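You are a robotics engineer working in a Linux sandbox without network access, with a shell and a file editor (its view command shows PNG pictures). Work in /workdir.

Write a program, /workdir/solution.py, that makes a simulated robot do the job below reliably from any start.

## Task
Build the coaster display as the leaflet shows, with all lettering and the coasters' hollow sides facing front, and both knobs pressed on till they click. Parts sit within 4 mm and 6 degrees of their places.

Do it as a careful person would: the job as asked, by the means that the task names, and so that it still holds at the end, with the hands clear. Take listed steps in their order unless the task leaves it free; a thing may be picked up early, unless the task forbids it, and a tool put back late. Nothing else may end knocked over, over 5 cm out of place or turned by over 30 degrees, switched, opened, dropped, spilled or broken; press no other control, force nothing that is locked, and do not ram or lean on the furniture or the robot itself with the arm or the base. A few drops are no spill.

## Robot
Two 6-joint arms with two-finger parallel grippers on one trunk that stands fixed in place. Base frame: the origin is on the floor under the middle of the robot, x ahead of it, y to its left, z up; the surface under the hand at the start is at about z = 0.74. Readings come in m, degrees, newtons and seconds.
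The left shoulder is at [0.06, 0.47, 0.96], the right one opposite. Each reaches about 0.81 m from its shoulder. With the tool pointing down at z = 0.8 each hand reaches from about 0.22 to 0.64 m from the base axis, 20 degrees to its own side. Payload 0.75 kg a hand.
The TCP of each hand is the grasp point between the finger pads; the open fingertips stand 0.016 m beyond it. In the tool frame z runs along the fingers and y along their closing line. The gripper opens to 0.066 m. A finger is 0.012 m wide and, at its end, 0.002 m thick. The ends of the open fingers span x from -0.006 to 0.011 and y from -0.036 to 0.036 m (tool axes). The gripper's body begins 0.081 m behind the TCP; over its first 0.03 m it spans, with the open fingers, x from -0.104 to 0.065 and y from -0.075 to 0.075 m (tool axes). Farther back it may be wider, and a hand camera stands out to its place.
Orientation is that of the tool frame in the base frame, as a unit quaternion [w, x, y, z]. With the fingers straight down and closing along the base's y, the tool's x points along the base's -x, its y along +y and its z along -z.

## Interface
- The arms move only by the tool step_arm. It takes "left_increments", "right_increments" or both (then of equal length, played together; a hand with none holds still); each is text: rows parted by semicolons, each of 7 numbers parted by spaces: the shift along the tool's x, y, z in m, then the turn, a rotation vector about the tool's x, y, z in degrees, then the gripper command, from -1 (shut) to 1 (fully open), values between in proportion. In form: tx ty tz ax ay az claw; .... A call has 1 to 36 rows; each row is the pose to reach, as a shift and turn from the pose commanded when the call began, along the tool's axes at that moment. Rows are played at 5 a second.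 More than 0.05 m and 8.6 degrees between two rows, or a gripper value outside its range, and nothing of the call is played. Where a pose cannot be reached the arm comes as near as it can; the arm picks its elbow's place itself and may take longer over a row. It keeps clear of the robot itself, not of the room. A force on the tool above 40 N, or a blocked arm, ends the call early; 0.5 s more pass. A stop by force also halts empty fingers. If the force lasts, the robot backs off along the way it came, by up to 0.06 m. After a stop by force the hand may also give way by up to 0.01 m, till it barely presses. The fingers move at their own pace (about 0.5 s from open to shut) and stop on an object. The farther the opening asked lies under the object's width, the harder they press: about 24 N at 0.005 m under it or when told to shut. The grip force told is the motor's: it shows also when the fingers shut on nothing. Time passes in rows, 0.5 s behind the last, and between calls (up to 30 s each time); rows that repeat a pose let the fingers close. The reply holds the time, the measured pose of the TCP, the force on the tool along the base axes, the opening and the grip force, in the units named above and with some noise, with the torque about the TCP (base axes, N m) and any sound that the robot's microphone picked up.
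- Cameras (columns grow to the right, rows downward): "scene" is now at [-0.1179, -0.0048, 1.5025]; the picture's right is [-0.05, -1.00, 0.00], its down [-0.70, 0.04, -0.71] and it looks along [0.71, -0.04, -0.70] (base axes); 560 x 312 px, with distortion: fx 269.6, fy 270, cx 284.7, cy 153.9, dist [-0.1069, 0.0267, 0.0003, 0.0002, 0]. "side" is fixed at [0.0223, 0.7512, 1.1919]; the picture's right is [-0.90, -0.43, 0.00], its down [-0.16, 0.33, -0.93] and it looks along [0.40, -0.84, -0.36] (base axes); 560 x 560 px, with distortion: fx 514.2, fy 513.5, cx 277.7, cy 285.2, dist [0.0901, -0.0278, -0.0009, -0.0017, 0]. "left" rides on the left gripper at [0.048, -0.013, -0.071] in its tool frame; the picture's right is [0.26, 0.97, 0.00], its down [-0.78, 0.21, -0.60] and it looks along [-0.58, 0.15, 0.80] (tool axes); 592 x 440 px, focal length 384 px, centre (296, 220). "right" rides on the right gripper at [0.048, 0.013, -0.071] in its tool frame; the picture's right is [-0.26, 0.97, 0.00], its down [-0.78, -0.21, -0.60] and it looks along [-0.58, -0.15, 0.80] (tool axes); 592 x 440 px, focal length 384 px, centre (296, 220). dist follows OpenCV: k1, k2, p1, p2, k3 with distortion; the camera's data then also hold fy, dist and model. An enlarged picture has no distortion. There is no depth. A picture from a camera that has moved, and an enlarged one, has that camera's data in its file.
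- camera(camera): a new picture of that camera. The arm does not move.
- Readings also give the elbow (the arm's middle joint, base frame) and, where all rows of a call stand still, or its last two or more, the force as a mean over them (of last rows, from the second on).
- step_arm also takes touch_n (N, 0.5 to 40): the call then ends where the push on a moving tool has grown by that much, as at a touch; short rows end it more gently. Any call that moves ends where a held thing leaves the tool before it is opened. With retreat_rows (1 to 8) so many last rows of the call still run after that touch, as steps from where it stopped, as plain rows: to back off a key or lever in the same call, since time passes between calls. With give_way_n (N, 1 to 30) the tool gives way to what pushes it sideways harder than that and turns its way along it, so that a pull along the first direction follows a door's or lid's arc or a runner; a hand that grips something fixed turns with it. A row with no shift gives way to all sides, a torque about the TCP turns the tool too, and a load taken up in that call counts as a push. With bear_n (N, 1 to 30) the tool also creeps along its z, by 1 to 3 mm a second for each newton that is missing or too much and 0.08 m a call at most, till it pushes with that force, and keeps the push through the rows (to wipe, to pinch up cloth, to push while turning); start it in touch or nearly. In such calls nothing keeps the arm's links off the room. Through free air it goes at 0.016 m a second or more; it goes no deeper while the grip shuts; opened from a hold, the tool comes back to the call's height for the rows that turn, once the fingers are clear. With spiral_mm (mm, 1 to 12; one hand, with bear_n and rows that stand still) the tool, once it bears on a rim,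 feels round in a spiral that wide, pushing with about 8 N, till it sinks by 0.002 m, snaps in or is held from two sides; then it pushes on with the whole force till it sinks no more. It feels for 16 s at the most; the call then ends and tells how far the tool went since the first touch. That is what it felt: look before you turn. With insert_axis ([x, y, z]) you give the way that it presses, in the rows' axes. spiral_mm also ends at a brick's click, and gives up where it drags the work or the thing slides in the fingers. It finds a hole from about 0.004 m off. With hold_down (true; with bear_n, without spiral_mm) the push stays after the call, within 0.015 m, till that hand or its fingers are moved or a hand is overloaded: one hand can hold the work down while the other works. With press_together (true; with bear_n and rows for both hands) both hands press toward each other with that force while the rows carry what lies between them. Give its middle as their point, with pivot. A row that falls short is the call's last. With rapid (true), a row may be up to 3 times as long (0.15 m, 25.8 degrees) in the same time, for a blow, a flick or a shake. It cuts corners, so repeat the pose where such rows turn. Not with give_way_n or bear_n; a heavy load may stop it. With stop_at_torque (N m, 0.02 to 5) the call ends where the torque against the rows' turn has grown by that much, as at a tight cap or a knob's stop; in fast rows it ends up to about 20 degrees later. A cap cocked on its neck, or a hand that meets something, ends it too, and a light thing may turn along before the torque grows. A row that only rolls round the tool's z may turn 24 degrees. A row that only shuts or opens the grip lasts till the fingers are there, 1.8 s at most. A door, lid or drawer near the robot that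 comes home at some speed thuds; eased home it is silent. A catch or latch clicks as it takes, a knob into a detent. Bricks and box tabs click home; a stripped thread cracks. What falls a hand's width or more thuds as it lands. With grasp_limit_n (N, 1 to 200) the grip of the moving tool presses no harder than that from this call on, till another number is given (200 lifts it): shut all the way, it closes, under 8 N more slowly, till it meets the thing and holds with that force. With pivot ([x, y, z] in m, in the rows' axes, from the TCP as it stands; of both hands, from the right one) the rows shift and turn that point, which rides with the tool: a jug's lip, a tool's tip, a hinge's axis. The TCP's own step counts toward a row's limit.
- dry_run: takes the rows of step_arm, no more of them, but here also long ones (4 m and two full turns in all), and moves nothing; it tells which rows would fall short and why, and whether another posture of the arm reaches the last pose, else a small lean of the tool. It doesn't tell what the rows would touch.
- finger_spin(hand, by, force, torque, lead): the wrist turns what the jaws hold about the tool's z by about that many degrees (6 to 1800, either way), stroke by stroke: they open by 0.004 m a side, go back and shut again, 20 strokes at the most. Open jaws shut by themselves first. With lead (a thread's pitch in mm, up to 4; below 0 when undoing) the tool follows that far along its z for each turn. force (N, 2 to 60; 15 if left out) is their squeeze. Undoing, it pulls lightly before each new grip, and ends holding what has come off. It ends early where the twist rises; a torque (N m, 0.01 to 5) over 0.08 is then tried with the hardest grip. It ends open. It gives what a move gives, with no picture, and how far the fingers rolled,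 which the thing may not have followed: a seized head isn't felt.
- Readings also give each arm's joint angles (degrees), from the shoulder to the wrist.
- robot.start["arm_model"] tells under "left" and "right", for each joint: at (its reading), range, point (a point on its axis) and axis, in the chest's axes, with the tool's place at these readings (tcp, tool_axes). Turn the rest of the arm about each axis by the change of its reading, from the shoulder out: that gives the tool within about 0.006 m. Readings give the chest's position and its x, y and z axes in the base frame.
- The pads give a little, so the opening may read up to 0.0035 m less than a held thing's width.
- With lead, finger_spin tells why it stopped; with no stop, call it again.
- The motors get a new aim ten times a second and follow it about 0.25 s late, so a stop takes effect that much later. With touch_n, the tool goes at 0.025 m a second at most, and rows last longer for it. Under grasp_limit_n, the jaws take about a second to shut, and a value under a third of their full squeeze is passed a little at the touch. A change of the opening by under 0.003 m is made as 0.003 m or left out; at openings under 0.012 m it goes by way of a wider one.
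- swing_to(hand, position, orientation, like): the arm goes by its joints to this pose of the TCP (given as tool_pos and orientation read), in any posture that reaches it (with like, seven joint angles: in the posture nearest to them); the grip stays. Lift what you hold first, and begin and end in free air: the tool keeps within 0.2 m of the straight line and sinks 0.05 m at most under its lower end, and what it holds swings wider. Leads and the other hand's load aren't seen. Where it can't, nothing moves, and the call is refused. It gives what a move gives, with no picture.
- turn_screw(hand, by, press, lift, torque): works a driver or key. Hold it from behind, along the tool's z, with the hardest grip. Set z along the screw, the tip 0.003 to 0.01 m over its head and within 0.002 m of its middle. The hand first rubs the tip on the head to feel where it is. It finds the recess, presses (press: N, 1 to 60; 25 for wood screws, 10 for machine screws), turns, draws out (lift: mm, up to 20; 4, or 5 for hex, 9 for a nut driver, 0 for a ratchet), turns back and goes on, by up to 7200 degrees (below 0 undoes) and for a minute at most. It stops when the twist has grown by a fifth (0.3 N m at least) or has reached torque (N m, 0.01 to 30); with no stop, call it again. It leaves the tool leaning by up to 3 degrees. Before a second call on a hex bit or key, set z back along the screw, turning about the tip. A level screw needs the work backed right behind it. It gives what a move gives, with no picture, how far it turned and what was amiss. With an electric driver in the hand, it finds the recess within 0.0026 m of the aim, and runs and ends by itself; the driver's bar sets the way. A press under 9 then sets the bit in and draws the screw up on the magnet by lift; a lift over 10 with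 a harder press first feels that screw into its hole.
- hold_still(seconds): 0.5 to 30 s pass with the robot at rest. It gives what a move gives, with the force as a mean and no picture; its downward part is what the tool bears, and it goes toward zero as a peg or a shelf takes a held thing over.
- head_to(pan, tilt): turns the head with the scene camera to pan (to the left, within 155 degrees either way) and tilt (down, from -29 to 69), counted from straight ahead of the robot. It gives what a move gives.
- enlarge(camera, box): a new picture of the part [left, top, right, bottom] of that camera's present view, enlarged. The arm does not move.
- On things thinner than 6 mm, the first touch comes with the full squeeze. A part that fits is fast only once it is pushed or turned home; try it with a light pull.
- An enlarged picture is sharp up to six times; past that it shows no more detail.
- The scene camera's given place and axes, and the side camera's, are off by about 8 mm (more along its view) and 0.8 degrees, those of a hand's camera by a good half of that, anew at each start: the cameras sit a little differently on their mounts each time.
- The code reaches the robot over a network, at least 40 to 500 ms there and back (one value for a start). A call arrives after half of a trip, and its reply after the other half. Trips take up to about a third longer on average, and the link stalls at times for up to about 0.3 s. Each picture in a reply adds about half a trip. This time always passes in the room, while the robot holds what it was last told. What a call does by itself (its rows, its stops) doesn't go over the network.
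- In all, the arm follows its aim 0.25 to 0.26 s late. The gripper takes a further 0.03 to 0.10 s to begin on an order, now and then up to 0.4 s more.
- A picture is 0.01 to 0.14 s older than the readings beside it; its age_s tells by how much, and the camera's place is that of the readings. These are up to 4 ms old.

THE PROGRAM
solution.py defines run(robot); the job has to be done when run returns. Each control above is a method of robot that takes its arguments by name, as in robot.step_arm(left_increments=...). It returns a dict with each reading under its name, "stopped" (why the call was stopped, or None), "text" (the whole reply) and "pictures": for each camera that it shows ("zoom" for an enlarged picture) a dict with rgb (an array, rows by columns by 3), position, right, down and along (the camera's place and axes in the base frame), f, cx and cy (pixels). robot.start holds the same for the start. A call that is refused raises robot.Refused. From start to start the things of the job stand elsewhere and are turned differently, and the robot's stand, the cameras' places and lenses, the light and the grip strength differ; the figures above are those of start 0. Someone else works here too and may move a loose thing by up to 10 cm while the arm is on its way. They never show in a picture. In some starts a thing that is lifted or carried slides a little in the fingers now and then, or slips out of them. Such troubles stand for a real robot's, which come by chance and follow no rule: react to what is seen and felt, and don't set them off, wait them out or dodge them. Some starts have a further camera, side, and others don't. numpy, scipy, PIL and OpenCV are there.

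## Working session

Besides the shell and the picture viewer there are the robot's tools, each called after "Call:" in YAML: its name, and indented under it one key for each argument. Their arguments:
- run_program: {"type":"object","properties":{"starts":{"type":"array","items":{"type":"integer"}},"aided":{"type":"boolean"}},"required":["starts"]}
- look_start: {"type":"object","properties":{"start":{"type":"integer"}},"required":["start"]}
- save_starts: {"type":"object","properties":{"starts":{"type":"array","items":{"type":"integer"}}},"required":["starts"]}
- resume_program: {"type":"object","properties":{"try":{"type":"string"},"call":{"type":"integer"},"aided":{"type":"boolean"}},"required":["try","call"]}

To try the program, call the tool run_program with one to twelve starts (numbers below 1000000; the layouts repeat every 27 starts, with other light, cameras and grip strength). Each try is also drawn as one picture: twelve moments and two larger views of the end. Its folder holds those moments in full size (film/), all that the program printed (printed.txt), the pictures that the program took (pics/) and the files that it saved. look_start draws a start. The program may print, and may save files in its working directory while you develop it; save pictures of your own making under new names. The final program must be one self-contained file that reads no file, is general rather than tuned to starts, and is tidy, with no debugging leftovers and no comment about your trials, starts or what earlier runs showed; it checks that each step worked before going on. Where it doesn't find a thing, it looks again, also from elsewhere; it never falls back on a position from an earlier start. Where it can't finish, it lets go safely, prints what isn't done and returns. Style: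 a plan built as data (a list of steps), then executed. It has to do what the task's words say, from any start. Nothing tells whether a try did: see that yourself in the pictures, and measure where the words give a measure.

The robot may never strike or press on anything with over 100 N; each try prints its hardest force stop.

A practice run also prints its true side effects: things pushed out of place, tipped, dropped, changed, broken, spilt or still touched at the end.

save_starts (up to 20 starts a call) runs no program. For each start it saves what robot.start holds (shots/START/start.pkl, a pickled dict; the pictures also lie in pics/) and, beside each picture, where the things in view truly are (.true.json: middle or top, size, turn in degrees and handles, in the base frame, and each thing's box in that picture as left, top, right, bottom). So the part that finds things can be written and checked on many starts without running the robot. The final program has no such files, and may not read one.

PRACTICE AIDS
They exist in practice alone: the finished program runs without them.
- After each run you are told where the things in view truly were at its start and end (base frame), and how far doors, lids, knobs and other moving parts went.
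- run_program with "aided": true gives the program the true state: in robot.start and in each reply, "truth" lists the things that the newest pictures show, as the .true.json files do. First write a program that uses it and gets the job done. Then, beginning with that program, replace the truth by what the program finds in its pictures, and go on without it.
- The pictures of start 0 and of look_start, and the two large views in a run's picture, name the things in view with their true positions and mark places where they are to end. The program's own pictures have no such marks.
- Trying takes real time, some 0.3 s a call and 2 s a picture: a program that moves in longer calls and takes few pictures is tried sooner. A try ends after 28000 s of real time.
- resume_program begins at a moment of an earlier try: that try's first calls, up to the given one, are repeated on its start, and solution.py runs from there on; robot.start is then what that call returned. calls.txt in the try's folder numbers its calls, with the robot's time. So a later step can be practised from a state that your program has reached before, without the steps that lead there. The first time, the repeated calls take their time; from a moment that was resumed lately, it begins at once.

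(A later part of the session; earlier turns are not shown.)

```bash
cd /workdir; cat src/40_arm.py src/50_bench.py
```

```text
# ---------------------------------------------------------------------------
# The arms
# ---------------------------------------------------------------------------

ELBOW_OFFSET, LINK, HAND_LENGTH = 0.0595, 0.3, 0.2
JOINT_STEPS = np.array([[0, 0, 0], [0, 0, 0], [ELBOW_OFFSET, 0, LINK],
                        [0, 0, LINK], [0, 0, 0], [0, 0, HAND_LENGTH]])
JOINT_AXES = np.array([Z, Y, Y, Z, Y, Z])
JOINT_LOW = np.array([-100, -80, 24, -165, 12, -168]) * DEG
JOINT_HIGH = np.array([120, 66, 160, 165, 120, 168]) * DEG
JOINT_STIFFNESS = np.array([67, 250, 230, 63, 160, 31])                # N m per radian
MOST_LEAD = 6.8 * DEG                                                   # an arm that trails by more is blocked
FULL_OPENING = 0.066
LEVEL_JOINTS = np.array([1, 0, 0, 0, 0, 1], bool)
HOME = np.array([0, -31, 112, 0, 99, 0]) * DEG

FINGER = np.vstack([block((-4.5, 9.5), (-1, 3), (17, 17.5)), block((-22, 23), (3, 25), (-36, -35)),
                    block((-29, 29), (4, 28), (-58, -48)), block((-20, 20), (5, 28), (-75, -74))])
FINGERS = [Shape([(None, FINGER * [1, side, 1])]) for side in (1, -1)]
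PALM = Shape([(None, block((-22, 32), (-78, 78), (-101, -76))),
              (None, block((-41, 20), (-31, 31), (-215, -98))),
              (None, block((-112, -39), (-24, 24), (-140, -94))),
              (None, block((30, 68), (-28, 28), (-98, -83)))])
FOREARM = Shape([(None, block((-36, 36), (-36, 36), (-330, 0)))])
# Balls (x, y, z, radius) that fill a finger and the rest of the hand.
FINGER_BALLS = np.array([
    (x + side * (width - radius), y, z, radius) for side in (-1, 0, 1)
    for x, width, y, z, radius in [
        (2.5, 6, 1, 15, 1), (2.5, 7.5, 2.3, 10, 1.8), (2, 9.5, 3.7, 4, 2.8), (2, 12, 5.7, -4, 4.2),
        (1, 15, 8, -14, 6), (1, 19, 11, -26, 8), (0, 24, 14, -40, 10), (0, 28, 15, -54, 11),
        (0, 20, 16, -68, 11)]]) * MM
PALM_BALLS = np.array(
    [(x, y, -87, 14) for x in (-8, 18) for y in span(66, 16.5)]
    + [(-14, 0, -116, 34), (-88, 0, -117, 30), (-55, 0, -125, 22), (53, 8, -82, 16),
       (53, -8, -82, 16), (0, 0, -160, 34), (0, 0, -200, 34)]) * MM


def joint_frames(q):
    """Frames of the six joints seen from the shoulder; the last one is the tool's."""
    steps = pose(JOINT_STEPS, JOINT_AXES * q[..., None])
    for joint in range(1, 6):
        steps[..., joint, :, :] = steps[..., joint - 1, :, :] @ steps[..., joint, :, :]
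    return steps


def forward(q):
    return joint_frames(q)[..., 5, :, :]


def inverse(T):
    """Joint angles for tool poses seen from the shoulder; the elbow's is 0 if out of reach."""
    x, y, z = np.moveaxis(T[..., :3, 3] - HAND_LENGTH * T[..., :3, 2], -1, 0)
    upper, crook = np.hypot(ELBOW_OFFSET, LINK), np.arctan2(ELBOW_OFFSET, LINK)
    cosine = (x * x + y * y + z * z - upper ** 2 - LINK ** 2) / (2 * upper * LINK)
    bend = np.arccos(np.clip(cosine, -1, 1))
    yaw = np.arctan2(y, x)
    lift = (np.arctan2(np.hypot(x, y), z) - crook
            - np.arctan2(LINK * np.sin(bend), upper + LINK * np.cos(bend)))
    forearm = pose(turn=yaw[..., None] * Z) @ pose(turn=(lift + bend + crook)[..., None] * Y)
    W = inv(forearm) @ T
    return np.stack([yaw, lift, np.where(cosine > 1, 0, bend + crook),
                     np.arctan2(W[..., 1, 2], W[..., 0, 2]), np.arccos(np.clip(W[..., 2, 2], -1, 1)),
                     np.arctan2(W[..., 2, 1], -W[..., 2, 0])], -1)


def jacobian(q):
    frames = joint_frames(q)
    axes = np.einsum("jab,jb->ja", frames[:, :3, :3], JOINT_AXES)
    return np.hstack([np.cross(axes, frames[5, :3, 3] - frames[:, :3, 3]), axes]).T


def joint_room(q):
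    """The angle by which the nearest joint is short of the end of its useful range."""
    return np.minimum(q - JOINT_LOW, JOINT_HIGH - q).min(-1)


def shoulder_load(q):
    """The arm's weight on the shoulder's lifting joint: about 1 when it is stretched out."""
    outward = joint_frames(q * [0, 1, 1, 1, 1, 1])[..., 0, 3]
    return (outward @ [0, 0, 1, 0, 1, 0.4])[..., None]


def sag(q):
    """By how much the joints hang behind their aims, friction apart."""
    return ([0, 0, 0.55, 0, 0, 0] + shoulder_load(q) * [0, 1.27, 0, 0, 0, 0]) * DEG


def sticking(q):
    """By how much more an aim must lead before its joint moves."""
    return ([0.3, 0.27, 0.25, 0.13, 0.2, 0.3] + shoulder_load(q) * [0, 0.47, 0, 0, 0, 0]) * DEG


class Arm:
    """One arm: its readings, its calibration and what it holds."""

    def __init__(self, side, start):
        sign = SIDES[side]
        self.side = side
        self.signs = np.array([-sign, 1, 1, -sign, 1, -sign])
        self.shoulder = pose([0.06, 0.47 * sign, 0.96])
        self.held = self.kind = self.hold = self.in_hand = self.white = None
        self.read(start)
        self.stated_mount = (at(yaw=-14.87 * sign) @ pose([0.0497, 0, -0.071], -36.66 * DEG * Y)
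                             @ at(yaw=90))
        self.set_errors(np.zeros(18))
        self.aim = self.q.copy()
        self.stuck, self.lead = np.zeros(6), -sag(self.q)
        self.gap = FULL_OPENING

    def read(self, reply):
        """Takes the readings; the tool's place refines the rounded joint angles."""
        q = np.delete(reply[self.side + "_joint angles"], 2) * DEG * self.signs
        miss = reply[self.side + "_tool_pos"] - (self.shoulder @ forward(q))[:3, 3]
        J = jacobian(q)[:3]
        self.q = q + J.T @ np.linalg.solve(J @ J.T + 0.01 * np.eye(3), miss)
        self.opening = reply[self.side + "_opening"]
        self.force = np.array(reply[self.side + "_wrist_force"])

    def read_picture(self, picture):
        """Takes the joint angles from the stated place of the hand camera, which is fresher."""
        q = inverse(inv(self.shoulder) @ stated_pose(picture) @ inv(self.stated_mount))
        if abs(q - self.q).max() < 3 * DEG:
            self.q = q

    def set_errors(self, errors):
        """The joints' zero errors, then the shoulder's and the camera's misplacements."""
        self.errors, self.zero = errors, errors[:6]
        self.T = self.shoulder @ untwist(errors[6:12])
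        self.mount = self.stated_mount @ untwist(errors[12:])

    def tool(self, q=None):
        return self.T @ forward((self.q if q is None else q) + self.zero)

    def solve(self, T):
        return inverse(inv(self.T) @ T) - self.zero

    def clasp(self, part, kind, hold):
        """Notes that the fingers have closed on a part."""
        self.held, self.kind, self.hold, self.in_hand = part, kind, hold, inv(self.tool()) @ part.T

    def square_held(self):
        """The pads centre and square a held part, so it can be off its hold only along them."""
        self.in_hand = untwist(twist(self.in_hand @ self.hold) * [1, 0, 1, 0, 1, 0]) @ inv(self.hold)

    def calibrate(self, views):
        """Fits the arm's errors to views of its camera, whose poses have been measured."""
        floor = np.diag(np.repeat([0.3 * MM, 0.06 * DEG], 3) ** 2)
        angles, cameras = np.array([view.q for view in views]), np.array([view.T for view in views])
        scales = inv(np.linalg.cholesky([view.covariance + floor for view in views]))
        spread = np.r_[np.full(6, 2 * DEG), np.repeat([12 * MM, DEG, 5 * MM, 0.5 * DEG], 3)]

        def misses(errors):
            self.set_errors(errors * spread)
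            off = twist(inv(cameras) @ self.tool(angles) @ self.mount)
            return np.r_[np.einsum("nab,nb->na", scales, off).ravel(), errors]

        best = least_squares(misses, self.errors / spread, loss="soft_l1", f_scale=2, ftol=1e-4)
        self.set_errors(best.x * spread)

    def bodies(self, q=None):
        """The hand and forearm as bodies that hide things and stand in the way."""
        frames = self.T @ joint_frames((self.q if q is None else q) + self.zero)
        fingers = [Body(shape, frames[5] @ pose(Y * side * self.opening / 2))
                   for shape, side in zip(FINGERS, (1, -1))]
        return fingers + [Body(PALM, frames[5]), Body(FOREARM, frames[3])]

    def balls(self, q, opening):
        """Centres and radii of balls that fill the hand and forearm, for rows of joint angles."""
        frames = self.T @ joint_frames(q + self.zero)
        finger = FINGER_BALLS + [0, opening / 2, 0, 0]
        hand = np.vstack([finger, finger * [1, -1, 1, 1], PALM_BALLS])
        forearm = np.outer(np.linspace(-0.3, -0.04, 7), Z)
        centres = np.hstack([carry(frames[:, 5], hand[:, :3]), carry(frames[:, 3], forearm)])
        return centres, np.r_[hand[:, 3], np.full(7, 38 * MM)]

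    def yielding(self, force):
        """How far the aim must lead the joints for the tool to push with this force."""
        return jacobian(self.q)[:3].T @ (force @ self.T[:3, :3]) / JOINT_STIFFNESS

    def rows(self, aims):
        """The text of step_arm's rows for these joint aims, which become the last ones given."""
        steps = twist(inv(forward(self.aim)) @ forward(aims)) / np.repeat([1, DEG], 3)
        for aim, band in zip(aims, sticking(aims)):
            self.stuck = np.clip(self.stuck + (aim - self.aim) / band, -1, 1)
            self.aim = aim.copy()
        claw = np.clip(2 * self.gap / FULL_OPENING - 1, -1, 1)
        return "; ".join(" ".join(f"{value:.6f}" for value in (*step, claw)) for step in steps)


def paced(paths, pace):
    """Cuts paths of joint angles, played together, into rows no longer than pace."""
    corners = np.arange(len(paths[0]))
    fine = np.linspace(0, corners[-1], 24 * corners[-1] + 1)

    def along(path, places):
        return np.column_stack([np.interp(places, corners, joint) for joint in np.transpose(path)])

    cost = 1e-9
    for path in paths:
        q = along(path, fine)
        steps = twist(inv(forward(q[:-1])) @ forward(q[1:]))
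        turn = np.maximum(norm(steps[:, 3:]), abs(np.diff(q, axis=0)).max(1))
        cost = np.maximum(cost, np.maximum(norm(steps[:, :3]) / pace, turn / min(7 * DEG, 4 * pace)))
    total = np.r_[0, np.cumsum(cost)]
    places = np.interp(np.linspace(0, total[-1], int(total[-1]) + 2)[1:], total, fine)
    return [along(path, places) for path in paths]


class Machine:
    """The link to the robot, and the arms' elementary moves."""

    def __init__(self, robot):
        self.robot = robot
        self.arms = [Arm(side, robot.start) for side in SIDES]
        self.clicked = False

    def call(self, control, **arguments):
        try:
            reply = getattr(self.robot, control)(**arguments)
        except self.robot.Refused as refusal:
            raise Failed(f"{control} was refused: {refusal}") from refusal
        if "left_tool_pos" in reply:
            for arm in self.arms:
                arm.read(reply)
        sounds = reply["text"].lower().partition("heard:")[2].split("\n")[0]
        self.clicked |= "snap" in sounds or "click" in sounds
        return reply

    def swing(self, arm, q):
        """Goes to joint angles by swing_to, after which the arm's aim is known exactly."""
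        T = arm.shoulder @ forward(q)
        quaternion = np.roll(Rotation.from_matrix(T[:3, :3]).as_quat(), 1)
        self.call("swing_to", hand=arm.side, position=T[:3, 3].tolist(),
                  orientation=quaternion.tolist(), like=np.insert(q * arm.signs / DEG, 2, 0).tolist())
        arm.aim = q.copy()

    def play(self, ways, pace=0.04, rest=1):
        """Leads each arm's aim through the joint angles given for it."""
        paths = paced([[arm.aim, *way] for arm, way in ways.items()], pace)
        paths = [np.vstack([path] + [path[-1]] * rest) for path in paths]
        for first in range(0, len(paths[0]), 36):
            self.send({arm: path[first:first + 36] for arm, path in zip(ways, paths)})

    def send(self, rows):
        reply = self.call("step_arm", **{arm.side + "_increments": arm.rows(aims) for arm, aims in rows.items()})
        if reply["stopped"]:
            for arm in rows:
                arm.aim = arm.q - sag(arm.q)
            raise Failed(f"the move was stopped: {reply['stopped']}")

    def grip(self, arms, gap):
        """Opens or shuts the fingers to a gap; 0 grips."""
        for arm in arms:
            arm.gap = gap
        self.play({arm: [arm.aim] for arm in arms}, rest=3)

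    def steer(self, arm, way, pace):
        """Moves the joints along a way, with the aim leading by what friction and sag take."""
        way = np.array(way)
        if joint_room(way).min() < -6 * DEG or abs(np.diff([arm.q, *way], axis=0)).max() > 1:
            raise Failed(f"the {arm.side} arm cannot reach that far")
        change = way[-1] - arm.q
        turning = (abs(change) > 0.08 * DEG) * (np.sign(change) - arm.stuck)
        self.play({arm: way + arm.aim - arm.q + turning * sticking(arm.q)}, pace)
        arm.lead = arm.aim - arm.q

    def glide(self, arm, T, pace=0.012):
        """Moves the tool straight to T."""
        count = 2 + int(norm((T - arm.tool())[:3, 3]) / 0.015)
        self.steer(arm, arm.solve(between(arm.tool(), T, np.arange(1, count + 1) / count)), pace)

    def lift(self, arm, height):
        """Raises the tool straight up, and makes sure that it has got there."""
        goal = shifted(arm.tool(), Z * height)
        for _ in range(3):
            self.glide(arm, goal, 0.005)
            if (goal - arm.tool())[2, 3] < 7 * MM:
                return
        raise Failed(f"the {arm.side} hand does not rise")

    def touch_down(self, arm):
        """Lowers the tool till it, or what it holds, rests on something."""
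        goal = arm.tool()
        while goal[2, 3] > TABLE_TOP and arm.force[2] < 8 and (arm.tool() - goal)[2, 3] < 15 * MM:
            goal = shifted(goal, -Z * 5 * MM)
            self.play({arm: [arm.solve(goal) - sag(arm.q)]}, 0.005)

    def creep(self, arm, T, learning=0.2):
        """Goes on a short way from a glide, precisely.

        The joints that bear weight keep their lead, which is learnt slowly, as they move in jerks.
        The others get a brief push and are then left at ease.
        """
        goal = arm.solve(T)
        end = goal + arm.lead * ~LEVEL_JOINTS
        wanted = abs(goal - arm.q) > 0.13 * sticking(goal) * [1, 1, 1, 1, 1, 4]
        pushed = end + 0.8 * sticking(goal) * np.sign(goal - arm.q) * wanted
        ramp = np.where(LEVEL_JOINTS, pushed, np.linspace(arm.aim, end, 4)[1:])
        self.send({arm: np.vstack([ramp, end])})
        arm.lead = arm.lead + learning * (goal - arm.q)

    def push(self, arm, T, forces, pace=0.006):
        """Aims at T and adds these forces, one after the other."""
        self.play({arm: [arm.solve(T) + arm.lead * ~LEVEL_JOINTS + arm.yielding(force)
                         for force in forces]}, pace)

    def relax(self, arms):
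        """Takes the lead out of the aims, so that the hands push on nothing."""
        self.play({arm: [arm.q - sag(arm.q)] for arm in arms}, 0.005, rest=2)


# ---------------------------------------------------------------------------
# The model of the bench, and how it is kept up to date
# ---------------------------------------------------------------------------
< truncated lines 317-396 >
...ambda result: result[0])
        return score

    def stand(self, body, view):
        """Sets a body on what is under it, and keeps it on a view's line of sight."""
        board, ray = self["board"], body.middle - view.T[:3, 3]
        levels = [(board, board.T[2, 3] + FOOT_HEIGHT * MM * (body.kind == "plinth"))]
        if body.base not in (board, self.table):
            levels.insert(0, (body.base, body.points[:, 2].min()))
        if body.kind != "plinth":
            levels.append((self.table, board.T[2, 3] - BOARD_THICKNESS * MM))
        for body.base, level in levels:
            body.T = shifted(body.T, ray * (level - body.points[:, 2].min()) / ray[2])
            if clearance(np.array([[[*body.middle[:2], level - 3 * MM]]]), np.zeros(1), [body.base])[0] < 0:
                return

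    def on_board(self, xs, ys):
        return carry(self["board"].T, grid(xs, ys, [0]) * MM)

    def survey(self):
        """Finds the board and all parts, and calibrates the head camera on them."""
        top = TABLE_TOP / MM + BOARD_THICKNESS
        self.things = {}
        board = self.add("board", "board", BOARD, at(450, 0, top))
        wide = [self.zoom(block((200, 720), (-560, 560), (top, top + 60)) * MM)]
        if self.search(wide, board, [board.middle], (140, 160), 14) < 0.2:
            return False
        fit(wide, [board], self.scene(), [Free([board], board.T, (20, 20, 0), (0, 0, 2)),
                                          Free(wide, self.head, 8, 0.8)], 6)
        self.head, self.table = wide[0].T, Body(SURROUNDINGS, board.T)
        views = self.overview()
        self.name_racked_parts(views)
        wide = [self.zoom(board.points, 0.05)]
        for name, shape in (("riser", RISER), ("sign", SIGN)):
            self.search(wide, self.add(name, name, shape, board.T), [board.middle], (200, 130), 24)
        self.find_plinth(wide)
        self.find_knobs(wide)
        for reach in (10, 5):
            for name in ("riser", "sign", "knob 1", "knob 2"):
                self.stand(self[name], wide[0])
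            self.adjust(views, [Free(views, self.head, 8, 0.8)], reach)
            self.head, self.table.T = views[0].T, board.T
        print('  survey', {n: round(float(agreement(views, b, self.scene())), 2) for n, b in self.things.items()})
        lettering = self.marks_seen(self["sign"], views)
        if lettering < 0:
            self["sign"].T = self["sign"].T @ at(yaw=180)
        return abs(lettering) > 0.07 and all(agreement(views, body, self.scene()) > SEEN
                                             for body in self.things.values() if body.kind != "knob")

    def is_loose(self, body):
        """Whether a thing merely stands on something, where anyone may move it."""
        if body.kind == "knob":
            return body.base is not None and body.base.kind != "post"
        return body.base in (self["board"], self.table) and (
            body.kind in ("plinth", "riser", "sign") or not body.upright)

    def blot_alike(self, body, views):
        """Keeps other things of the same paint from being taken for a body."""
        for other, view in itertools.product(self.things.values(), views):
            for paint, solid in zip(other.shape.paints, other.shape.solids):
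                points = carry(other.T, solid)
                if other is not body and paint and paint == body.shape.paints[0] and view.shows(points).any():
                    view.blot(paint, points)

    def follow(self, body, views=None):
        """Looks for a loose thing around its place in the model; tells whether it has been moved."""
        before, base, riders = body.T, body.base, self.pile(body)[1:]
        views = views or [self.zoom(body.points, 0.12)]
        scene = self.scene()
        self.blot_alike(body, views)
        staying = sweep(views, [body], scene, flat_motions(body.middle, (4, 4), 1))[1]
        stayed = matches(views, body, scene)[0]
        turn = 0 if body.kind == "knob" and body.upright else 34
        moved = self.search(views, body, [body.middle], (115, 115), turn)
        print('   follow', body.name, '%.2f %.2f' % (staying, moved), mmdeg(inv(before) @ body.T))
        shift = norm(body.points - carry(before, body.shape.points)).max()
        if moved > max(0.3, staying) and shift > 7 * MM:
            if body.kind != "board":
                self.stand(body, views[0])
            fit(views, [body], scene, [self.play_of(body)])
            for rider in riders:
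                rider.T = body.T @ inv(before) @ rider.T
            good, count = matches(views, body, scene)
            print('   moved', good, count, stayed)
            if good > max(12, SEEN * count, stayed):
                return True
            for rider in riders:
                rider.T = before @ inv(body.T) @ rider.T
        body.T, body.base = before, base
        return False

    def find(self, part, views, point):
        """Finds a lost part near a point, however it lies; tells whether the views show it.

        A part that looks the same turned end for end is taken to have turned less than halfway.
        """
        before, scene, options = part.T, self.scene(), []
        self.blot_alike(part, views)

        def consider(T, base, freedom, favour=1.0):
            part.T, part.base = T, base
            for reach in (14, 6):
                fit(views, [part], scene, [freedom()], reach)
            good, count = matches(views, part, scene)
            favour += np.clip(self.marks_seen(part, views), -0.25, 0.25)
            options.append((favour * (good - 0.3 * count), part.T, base))

        def loosely(turn):
            return lambda: Free([part], pose(part.middle), 15, turn)

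        axis = X if part.kind == "coaster" else Y
        for T in likely_poses(views, part, scene, point):
            consider(T @ at(yaw=180 * (T[:3, :3] @ axis @ before[:3, :3] @ axis < 0)), self.table, loosely(15))
        part.T = max(options, key=lambda option: option[0])[1]
        level = pose(part.middle, Z * np.arctan2(-part.T[0, 1], part.T[1, 1]))
        for roll in (0, 90, 180, 270):
            consider(level @ pose(turn=Y * roll * DEG) @ pose(-part.shape.middle), self.table,
                     loosely(1 if part.kind == "knob" else 4), 1.05 if roll else 1.15)
        for place in filter(None, (part.origin, part.target)):
            consider(place.T, place.base, lambda: self.play_of(part), 1.15)
        print('   find', part.name, ' '.join('%d/%.0f' % (o[0], np.degrees(np.arccos(min(1, o[1][2, 2])))) for o in options))
        _, part.T, part.base = max(options, key=lambda option: option[0])
        good, count = matches(views, part, scene)
        print('   found', good, count, self.marks_seen(part, views), mmdeg(part.T))
        if good < max(40, 0.6 * count):
            part.T, part.base = before, None
        return part.base is not None

    def review(self):
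        """Brings the whole model up to date, with the hands out of the way."""
        for body in self.things.values():
            if body.kind == "board" or self.is_loose(body):
                self.follow(body)
        self.adjust(self.overview(), [], 8)

    def adjust(self, views, frees, reach):
        """Fits all resting things, and the given frees, to the views."""
        board, *parts = self.things.values()
        frees = [*frees, Free([board, *parts], board.T, (10, 10, 0), (0, 0, 1)), *map(self.play_of, parts)]
        return fit(views, self.things.values(), self.scene(), frees, reach)

    def look(self, arm, part, goal=None, reach=8):
        """Corrects the arm, the part that it handles and the bench, from two fresh pictures.

        Returns how well the part's outline then agrees with them.
        """
        view = self.hand_view(arm)
        if arm.held:
            arm.square_held()
        scene = self.scene()
        points = part.points if goal is None else np.vstack([part.points, carry(goal, part.shape.points)])
        views = [view, self.zoom(points)]
        self.blot_dark(views)
        frees = [Free([arm, view] + [arm.held] * bool(arm.held), arm.tool(), 1, 0.2),
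                 Free(self.pile(self["board"]), self["board"].T, (1.5, 1.5, 0), (0, 0, 0.2)),
                 Free(self.pile(self["plinth"]), self["plinth"].T, (1, 1, 0.1), (0.02, 0.02, 0.2)),
                 self.play_in_hand(arm) if part is arm.held else self.play_of(part)]
        if part.kind == "knob":
            frees += [self.play_of(self[f"post {number}"]) for number in (1, 2)]
        fit(views, self.things.values(), scene, frees, reach)
        if part is arm.held:
            self.find_in_hand(arm, views, scene)
        return agreement(views, part, scene)

    def blot_dark(self, views):
        """Keeps the plinth's slots and the hands from being taken for the black tile."""
        dark = [carry(self["plinth"].T, mark) for mark in PLINTH.marks]
        dark += [carry(body.T, solid) for arm in self.arms for body in arm.bodies()[:3]
                 for solid in body.shape.solids]
        for view, points in itertools.product(views, dark):
            if view.shows(points).any():
                view.blot("black", points)

    def find_in_hand(self, arm, views, scene):
        """Tries whether the held part has slid or turned between the pads."""
        part, tool = arm.held, arm.tool()
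        good, count = matches(views, part, scene)
        options = [(good + max(0.08 * count, 12), part.T)]
        if good < 0.88 * count:
            turns = span(24, 3) * DEG * (part.kind not in ("coaster", "knob"))
            slides = untwist(grid(span(18, 3) * MM, [0], span(18, 3) * MM, [0], set(turns), [0]))
            swept = sweep(views, [part], scene, tool @ slides @ inv(tool), 3)[0]
            for part.T in np.array([swept, at(z=-14), at(z=-7), at(z=7)]) @ part.T:
                fit(views, [part], scene, [self.play_in_hand(arm)], 10)
                found, among = matches(views, part, scene)
                options.append((found * min(1, count / among), part.T))
        part.T = max(options, key=lambda option: option[0])[1]
        if part.T is not options[0][1]: print('slide', part.name, count, np.array([o[0] for o in options]), mmdeg(inv(options[0][1]) @ part.T))
        arm.in_hand = inv(tool) @ part.T

    def play_in_hand(self, arm):
        """How far a held part may be from where the model has it: most of all along the pads."""
        part, tool = arm.held, arm.tool()
        frame = shifted(part.T, tool[:3, 3] - part.T[:3, 3])
        closing = abs(tool[:3, 1] @ frame[:3, :3])
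        turn = (1 + 3 * closing) * (1 - arm.kind.axis) * (0.3 if part.kind == "knob" else 1)
        return Free([part], frame, 2 - 1.6 * closing, turn)

    def pile(self, body):
        """A body and all that rests on it."""
        return [body] + [upper for other in self.things.values() if other.base is body
                         for upper in self.pile(other)]

    def overhang(self):
        """By how much the plinth's farther feet stand beyond the edge of the board."""
        return (inv(self["board"].T) @ self["plinth"].T)[0, 3] + (FEET - BOARD_REACH) * MM

    def play_of(self, body):
        """How far a resting body may be from where the model has it."""
        if not body.upright or body.base is None:
            return Free([body], pose(body.middle), (5, 5, 2), 2)
        if body.kind == "plinth":
            nearer_feet = body.T @ at(-FEET * np.sign(body.T[0, 0]), 0, -PLINTH_HEIGHT)
            tilt = 4 if self.overhang() > -12 * MM else 0.02
            return Free([body], nearer_feet, (5, 5, 0.2), (0.02, tilt, 2))
        shift, turn = {
            "coaster": ((1, 2, 0.3), (0, 1, 0.5)), "tile": ((1, 1, 0.3), (0.2, 2, 1)),
            "post": ((0.7, 0.7, 0.3), (1, 1, 0)), "knob": ((5, 5, 0), 0),
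        }.get(body.kind, ((5, 5, 0), (0, 0, 2)))
        return Free([body], body.T, shift, turn)

    def name_racked_parts(self, views):
        """Tells by their paint which coaster and which tile stands in which slot."""
        board = self["board"].T
        for kind, shape_of, paints, slots in (("coaster", coaster_shape, COLOURS, COASTER_RACK),
                                              ("tile", tile_shape, ("black", "white"), TILE_RACK)):
            parts = [self.add(f"{paint} {kind}", kind, shape_of(paint), board @ slot)
                     for paint, slot in zip(paints, slots)]
            scores = np.zeros((len(slots), len(slots)))
            for place, stand_in in enumerate(parts):
                for line in outlines(views, [stand_in], self.scene()):
                    pixels = (line.pixels(stand_in.T) - 6 * line.normals)[None]
                    scores[:, place] += [line.view.likeness(paint, pixels).sum() for paint in paints]
            order = max(itertools.permutations(range(len(slots))),
                        key=lambda order: scores[range(len(slots)), order].sum())
            for part, place in zip(parts, order):
                part.T = board @ slots[place]
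        for number, slot in enumerate(POST_STAND, 1):
            self.add(f"post {number}", "post", POST, board @ slot)

    def marks_seen(self, part, views):
        """Above zero if a bar's lettering or slots show where the model has them, below if they do not."""
        if part.kind not in MARKED_FACES:
            return 0.0
        *faces, ratio = MARKED_FACES[part.kind]
        faces, vote = [carry(part.T, face * MM) for face in faces], 0.0
        for view in views:
            eye = view.T[:3, 3]
            facing = unit(faces[0].mean(0) - part.middle) @ unit(eye - part.middle)
            seen = [face[view.sees(face, part.shape.paints[0], self.scene())] for face in faces]
            share = min(len(some) / len(face) for some, face in zip(seen, faces))
            if share > 0.15 and facing > 0.2:
                light, dark = (view.colours(view.project(some)[0][None]).mean() for some in seen)
                vote += np.sign(light - ratio * dark) * facing * share
                if VERBOSE: print('  marks %.2f %.2f %.2f' % (light / dark, facing, share))
        return vote

    def find_plinth(self, views):
        board, results = self["board"], []
        plinth = self.add("plinth", "plinth", PLINTH, board.T)
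        for yaw in (0, 180):
            plinth.T = board.T @ at(z=PLINTH_HEIGHT, yaw=yaw)
            score = self.search(views, plinth, self.on_board([60], [0]), (160, 110), 24)
            results.append((score, plinth.T))
        plinth.T = max(results, key=lambda result: result[0])[1]

    def find_knobs(self, views):
        board = self["board"]
        for number in (1, 2):
            knob = self.add(f"knob {number}", "knob", KNOB, board.T)
            self.search(views, knob, self.on_board([0], [330]), (150, 200), 0)
            for view in views:
                view.blot("pink", knob.points)
        first, second = self["knob 1"], self["knob 2"]
        first.T, second.T = sorted((first.T, second.T), key=lambda T: T[1, 3])
```

```bash
cd /workdir; sed -n 1,90p src/50_bench.py; cat src/60_paths.py src/70_choice.py
```

```text
# ---------------------------------------------------------------------------
# The model of the bench, and how it is kept up to date
# ---------------------------------------------------------------------------

SEEN = 0.4
VERBOSE = 0


class Bench:
    """All things on the table, and the cameras that watch them."""

    def __init__(self, machine):
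        self.machine, self.arms = machine, machine.arms
        self.things = {}
        self.lens = self.head = self.white = self.table = None

    def __getitem__(self, name):
        return self.things[name]

    def add(self, name, kind, shape, T):
        self.things[name] = Body(shape, T, name, kind, self.things.get("board"))
        return self.things[name]

    def scene(self):
        """Everything that can hide something, with held parts where their hands are."""
        for arm in self.arms:
            if arm.held:
                arm.held.T = arm.tool() @ arm.in_hand
        return [*self.things.values(), *(body for arm in self.arms for body in arm.bodies())]

    # Pictures

    def turn_head(self, pan, tilt):
        self.machine.call("head_to", pan=pan, tilt=tilt)
        self.lens = self.machine.call("camera", camera="scene")["pictures"]["scene"]
        self.head = stated_pose(self.lens)

    def zoom(self, points, margin=0.025):
        """An enlarged picture of the head camera that takes in these points."""
        lens = self.lens
        local = carry(inv(self.head), points)
        rays = local[:, :2] / local[:, 2:]
        squared = np.minimum((rays * rays).sum(1, keepdims=True), 1.5)
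        k1, k2 = lens.get("dist", (0, 0))[:2]
        pixels = lens["f"] * rays * (1 + k1 * squared + k2 * squared ** 2) + [lens["cx"], lens["cy"]]
        size = np.array(lens["rgb"].shape[1::-1])
        extent = np.ptp(pixels, axis=0) + 2 * margin * lens["f"] / local[:, 2].mean()
        half = size * np.clip((extent / size).max(), 1 / 6, 1) / 2
        middle = np.clip((pixels.min(0) + pixels.max(0)) / 2, half, size - half)
        box = [int(round(value)) for value in (*(middle - half), *(middle + half))]
        picture = self.machine.call("enlarge", camera="scene", box=box)["pictures"]["zoom"]
        if self.white is None:
            self.white = white_of(picture["rgb"])
        return View(picture, self.head, self.white)

    def hand_view(self, arm):
        picture = self.machine.call("camera", camera=arm.side)["pictures"][arm.side]
        arm.read_picture(picture)
        if arm.white is None:
            arm.white = white_of(picture["rgb"])
        return View(picture, arm.tool() @ arm.mount, arm.white)

    def overview(self):
        """Enlarged pictures that cover the board and the table beside it."""
        board = self["board"].T
        return [self.zoom(carry(board, block((x - 90, x + 90), (y - 160, y + 160), (0, 50)) * MM))
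                for x in (-90, 100) for y in (-300, 0, 300)]

    # Finding things

    def search(self, views, body, centres, reach, turn):
        """Finds a body within reach (mm) and turn (degrees) of some places; gives its score."""
        hands = [other for other in self.scene() if not other.kind]
        if body.upright:
            body.T = pose(body.T[:3, 3], Z * heading(body.T))
        start, results = shifted(body.T, -body.middle * [1, 1, 0]), []
        for centre, yaw in itertools.product(centres, span(turn, 10)):
            body.T = pose(centre * [1, 1, 0], Z * yaw * DEG) @ start
            for steps in ((reach, 5, min(turn, 4), 2), ((8, 8), 1.5, min(turn, 3), 0.5)):
                motion, score = sweep(views, [body], hands, flat_motions(body.middle, *steps))
                body.T = motion @ body.T
            results.append((score, body.T))
        score, body.T = max(results, key=lambda result: result[0])
        return score

    def stand(self, body, view):
        """Sets a body on what is under it, and keeps it on a view's line of sight."""
        board, ray = self["board"], body.middle - view.T[:3, 3]


# ---------------------------------------------------------------------------
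# Clear paths
# ---------------------------------------------------------------------------

ROBOT_PLATE = Shape([(None, block((-300, 205), (-650, 650), (700, 840)))])
SURROUNDINGS = Shape([(None, block((-220, 600), (-800, 800), (-60, -BOARD_THICKNESS))),
                      (None, block((245, 450), (-330, 330), (-BOARD_THICKNESS, 280)))])


def skin(shape, spacing=0.008):
    """Points all over the edges of a shape."""
    counts = (norm(shape.b - shape.a) / spacing).astype(int) + 2
    points = np.vstack([np.linspace(a, b, n) for a, b, n in zip(shape.a, shape.b, counts)])
    return points[np.unique((points / spacing * 1.5).round(), axis=0, return_index=True)[1]]


class Space:
    """Where one arm, and what it holds, may be."""

    def __init__(self, bench, arm, ignore=(), opening=None, alone=False):
        self.arm = arm
        self.opening = arm.opening if opening is None else opening
        self.load = np.zeros((0, 3))
        if arm.held and not alone:
            self.load, ignore = carry(arm.in_hand, skin(arm.held.shape)), (arm.held, *ignore)
        bench.scene()
        self.obstacles = [body for body in bench.things.values() if body not in ignore]
        self.obstacles += [Body(ROBOT_PLATE, np.eye(4)), bench.table]
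        if not alone:
            self.obstacles += [body for other in bench.arms if other is not arm for body in other.bodies()]

    def gaps(self, q):
        """The least gap to anything, for each row of joint angles."""
        centres, radii = self.arm.balls(q, self.opening)
        centres = np.hstack([centres, carry(self.arm.tool(q), self.load)])
        return clearance(centres, np.r_[radii, np.zeros(len(self.load))], self.obstacles)

    def route(self, goal, margin=0.03):
        """Joint angles that lead from where the arm is to the goal, clear of everything."""
        start = self.arm.q
        ends = self.arm.tool(np.array([start, goal]))[:, :3, 3]
        end_gaps = self.gaps(np.array([start, goal]))

        def clear(a, b):
            q = paced([[a, b]], 0.012)[0]
            away = norm(self.arm.tool(q)[:, None, :3, 3] - ends)
            wanted = np.minimum(margin, (end_gaps - 0.3 * abs(end_gaps) - 1 * MM + 0.2 * away).min(1))
            return all((self.gaps(q[part]) >= wanted[part]).all()
                       for part in (slice(3, None, 6), slice(None)) if len(q[part]))

        def escapes(q):
            """Ways out of an end, straight up or back, each as a list that starts at the end."""
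            tool = self.arm.tool(q)
            outs = self.arm.solve(np.array([shifted(tool @ at(z=-back), Z * up * MM) for back, up in (
                (0, 40), (0, 90), (0, 150), (50, 0), (50, 70), (100, 0))]))
            return [[q]] + [[q, out] for out in outs
                            if joint_room(out) > 0 and abs(out - q).max() < 1 and clear(q, out)]

        def length(way):
            return norm(np.diff(way, axis=0)).sum()

        if clear(start, goal):
            return [goal]
        trees = [escapes(start), escapes(goal)]
        for first, last in sorted(itertools.product(*trees), key=lambda two: length(two[0] + two[1][::-1])):
            if clear(first[-1], last[-1]):
                return first[1:] + last[::-1]
        random = np.random.default_rng(0)
        for turn in range(1200):
            sample = random.uniform(JOINT_LOW, JOINT_HIGH)
            sample += random.uniform(0, 0.8) * (random.choice([start, goal, HOME]) - sample)
            branch = min(trees[turn % 2], key=lambda way: norm(way[-1] - sample))
            node = branch[-1] + (sample - branch[-1]) * min(1, 0.6 / norm(sample - branch[-1]))
            if clear(branch[-1], node):
                trees[turn % 2].append(branch + [node])
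                other = min(trees[1 - turn % 2], key=lambda way: norm(way[-1] - node))
                if clear(node, other[-1]):
                    way = (branch + [node] + other[::-1])[::-1 if turn % 2 else 1]
                    for index in range(len(way) - 2, 0, -1):
                        if clear(way[index - 1], way[index + 1]):
                            del way[index]
                    return way[1:]
        print('goal', goal.tolist(), end_gaps)
        raise Failed(f"the {self.arm.side} arm has no clear way")


def travel(bench, arm, goal):
    """Takes an arm to these joint angles by a clear way."""
    arm.set_errors(arm.errors)
    pace = 0.03 if arm.held else 0.045
    way = paced([[arm.q, *Space(bench, arm).route(goal)]], 0.8 * pace)[0]
    rising = (np.diff([arm.q, *way], axis=0) < 0) * [0, 1, 0, 0, 0, 0]
    bench.machine.play({arm: way - sag(way) - rising * sticking(way)}, pace)


def viewpoints(bench, arm, point, count):
    """Joint angles, unlike one another, from which the hand camera sees about that point."""
    random = np.random.default_rng(1)
    target = point + random.uniform(-1, 1, (3000, 3)) * [0.05, 0.08, 0]
    eye = random.uniform([0.26, -0.05, 0.96], [0.58, 0.36, 1.12], (3000, 3)) * [1, SIDES[arm.side], 1]
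    along = unit(target - eye)
    right = unit(np.cross(random.normal(size=(3000, 3)), along))
    cameras = pose(eye)
    cameras[:, :3, :3] = np.stack([right, np.cross(along, right), along], -1)
    q = arm.solve(cameras @ pose(turn=-X * 12 * DEG) @ inv(arm.mount))
    q = q[(joint_room(q) > 5 * DEG) & (arm.tool(q)[:, 2, 2] < -0.25)]
    q = q[Space(bench, arm).gaps(q) > 0.039]
    weights = np.array([3, 2, 2, 1, 1.5, 0.7])
    chosen = [q[norm((q - arm.q) * weights).argmin()]]
    while len(chosen) < count:
        chosen.append(q[norm((q[:, None] - chosen) * weights).min(1).argmax()])
    tour = [chosen.pop(0)]
    while chosen:
        tour.append(chosen.pop(norm(np.array(chosen) - tour[-1]).argmin()))
    return tour


def sight_bench(bench, arm):
    """Views of the bench from many postures of an arm, which is calibrated roughly on the way."""
    things, shots = list(bench.things.values()), []
    for q in viewpoints(bench, arm, bench["plinth"].middle + Y * SIDES[arm.side] * 0.05, 12):
        travel(bench, arm, q)
        view = bench.hand_view(arm)
        reach = 9 if len(shots) < 3 else 3
        turns = grid(span(reach, 0.5), span(reach, 0.5), span(reach * 0.7, 2)) * DEG
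        motion, _ = sweep([view], things, bench.scene(), view.T @ pose(turn=turns) @ inv(view.T), 3)
        view.T = inv(motion) @ view.T
        for pixels in (14, 6):
            covariance = fit([view], things, bench.scene(), [Free([view], view.T, 15, 3)], pixels)
        if agreement([view], bench["plinth"], bench.scene()) > 0.45:
            view.covariance, view.q = covariance, arm.q
            shots.append(view)
            arm.calibrate(shots)
    travel(bench, arm, HOME)
    if len(shots) < 6:
        raise Failed(f"the {arm.side} hand camera did not see the bench well enough")
    return shots


def calibrate(bench):
    """Finds the errors of the arms and of the head camera, in one fit to many pictures."""
    shots = {arm: sight_bench(bench, arm) for arm in bench.arms}
    views, overview = [view for some in shots.values() for view in some], bench.overview()
    for reach in (5, 4):
        frees = [Free([view], view.T, 5, 1) for view in views] + [Free(overview, overview[0].T, 5, 0.5)]
        bench.adjust(views + overview, frees, reach)
    bench.head = overview[0].T
    for arm in bench.arms:
        arm.calibrate(shots[arm])


# ---------------------------------------------------------------------------
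# Choosing hands, grasps and resting places
# ---------------------------------------------------------------------------

BACK_OFF = at(z=-45)
HOVER = 18 * MM


def strain(arm, tools):
    """How awkward these tool poses are for an arm; infinite where it cannot take them."""
    q = arm.solve(tools)
    room = joint_room(q)
    stretch = np.maximum(0, 1 - (q[..., 2] - JOINT_LOW[2]) / (35 * DEG))
    camera_level = 1 + (tools @ arm.mount)[..., 2, 2]
    cost = (3 * stretch ** 2 + 2 * np.maximum(0, 1 - room / (15 * DEG)) ** 2
            + 0.6 * (1 + tools[..., 2, 2]) + 0.6 * camera_level ** 2)
    return np.where(room > 0, cost, np.inf)


def visit_costs(bench, arm, kind, tools, ignore):
    """The cost of taking or leaving a part with the tool at each of these poses."""
    stages = np.array([tools, tools @ BACK_OFF, shifted(tools, Z * (kind.sink * MM + HOVER))])
    cost, q = strain(arm, stages).max(0), arm.solve(stages)
    cost[abs(q - q[0]).max((0, -1)) > 50 * DEG] = np.inf
    fine = np.isfinite(cost)
    if fine.any():
        around = Space(bench, arm, ignore, kind.gap, alone=True)
        gap = np.min([around.gaps(stage[fine]) for stage in q], axis=0)
        tightness = 3 * np.maximum(0, 1 - gap / (12 * MM)) ** 2 + 3 * np.maximum(0, 2 - gap / MM)
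        cost[fine] += np.where(gap > -2 * MM, tightness, np.inf)
    return cost


@dataclass
class Carry:
    """A way to bring a part to a place: the arm, and its hold on the part at the start."""
    cost: float = np.inf
    arm: Arm = None
    kind: Kind = None
    hold: np.ndarray = None
    place: Place = None


def cheapest(ways):
    return min(ways, key=lambda way: way.cost, default=Carry())


def best_carry(bench, part, start, place, ignore=()):
    kind, ways = KINDS[part.kind], []
    holds = kind.holds @ at(z=-kind.lying * (start[2, 2] < 0.9))
    for arm in bench.arms:
        take = visit_costs(bench, arm, kind, start @ holds, [part])
        if np.isfinite(take).any():
            leave = visit_costs(bench, arm, kind, place.T @ holds, [part, *ignore])
            higher = (kind.grasps[:, 2, 3] - kind.grasps[0, 2, 3]) / MM
            total = take + leave.min(1, keepdims=True) + kind.shallow * higher[:, None]
            ways.append(Carry(total.min(), arm, kind, holds.reshape(-1, 4, 4)[total.argmin()], place))
    return cheapest(ways)


def is_free(bench, part, place):
    """Whether a part would stand in a place with room between it and all other things."""
    margin = 3 * MM if place.sink else 15 * MM
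    points = carry(place.T, skin(part.shape))
    points[:, 2] = np.maximum(points[:, 2], points[:, 2].min() + place.sink + margin + 10 * MM)
    others = [body for body in bench.things.values() if body is not part]
    return clearance(points[None], np.zeros(len(points)), others)[0] > margin


def best_stopover(bench, part, spots, place, ignore=()):
    """The carry to that one of the free spots from which the part gets on best to its place."""
    ways = [best_carry(bench, part, part.T, spot) for spot in spots if is_free(bench, part, spot)]
    for way in ways:
        if np.isfinite(way.cost):
            way.cost += best_carry(bench, part, way.place.T, place, ignore).cost
    return cheapest(ways)


def best_pick(bench, part, kind):
    """The easiest way to take a part up, wherever it goes then."""
    holds = kind.holds.reshape(-1, 4, 4)
    costs = {arm: visit_costs(bench, arm, kind, part.T @ holds, [part]) for arm in bench.arms}
    return cheapest(Carry(cost.min(), arm, kind, holds[cost.argmin()]) for arm, cost in costs.items())


def best_meeting(bench, giver, taker, kind):
    """Joint angles that offer the held bar to the other hand, and that hand's hold on it."""
    random, holds = np.random.default_rng(2), kind.holds.reshape(-1, 4, 4)
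    tools = pose(random.uniform([0.38, -0.15, 1.0], [0.55, 0.15, 1.14], (40000, 3)), random_turns(random, 40000))
    tools = tools[(strain(giver, tools) < 4) & (abs((tools @ giver.in_hand)[:, 2, 1]) < 0.4)]
    offers = giver.solve(tools)
    takes = (tools @ giver.in_hand)[:, None] @ holds
    cost = strain(giver, tools)[:, None] + strain(taker, np.array([takes, takes @ BACK_OFF])).max(0)
    cost[Space(bench, giver).gaps(offers) < 0.035] = np.inf
    for offer, hold in zip(*np.unravel_index(cost.argsort(axis=None)[:np.isfinite(cost).sum()], cost.shape)):
        q = taker.solve(np.array([takes[offer, hold], takes[offer, hold] @ BACK_OFF]))
        around = Space(bench, taker, [giver.held], kind.gap, alone=True)
        around.obstacles += giver.bodies(offers[offer])
        if around.gaps(q).min() > 15 * MM and abs(q[0] - q[1]).max() < 30 * DEG:
            print('  meeting', cost[offer, hold], around.gaps(q), offers[offer] / DEG, q[0] / DEG)
            return offers[offer], holds[hold]
    raise Failed(f"the hands cannot pass the {giver.held.name} between them")


def best_handle(bench, arm, goal, handles):
    """A handle of the plinth on an arm's own side, and a hold on it that serves up to the goal."""
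    plinth, options = bench["plinth"], []
    stages = between(plinth.T, goal, np.linspace(0, 1, 4))
    outward = plinth.T[:3, 1] * np.sign(plinth.T[1, 1]) * SIDES[arm.side]
    for rank, handle in enumerate(handles):
        holds = handle.holds.reshape(-1, 4, 4)
        holds = holds[clearance(carry(plinth.T @ holds, PALM_BALLS[:, :3]), PALM_BALLS[:, 3], [plinth]) > 4 * MM]
        cost = np.max([visit_costs(bench, arm, handle, T @ holds, [plinth]) for T in stages], axis=0)
        q = arm.solve(stages[:, None] @ holds)
        cost[abs(np.diff(q, axis=0)).max((0, 2)) > 25 * DEG] = np.inf
        centres, radii = arm.balls(q[0], handle.gap)
        cost[((centres - plinth.middle) @ outward - radii).min(1) < 8 * MM] = np.inf
        cost += 1.5 * (rank + abs(holds[:, 1, 1]))
        options.append((cost.min(), handle, holds[cost.argmin()]))
    print(arm.side, [float(round(c, 1)) for c, _, h in options])
    cost, handle, hold = min(options, key=lambda option: option[0])
    if not np.isfinite(cost):
        raise Failed(f"the {arm.side} hand cannot reach the plinth")
    return handle, hold
```

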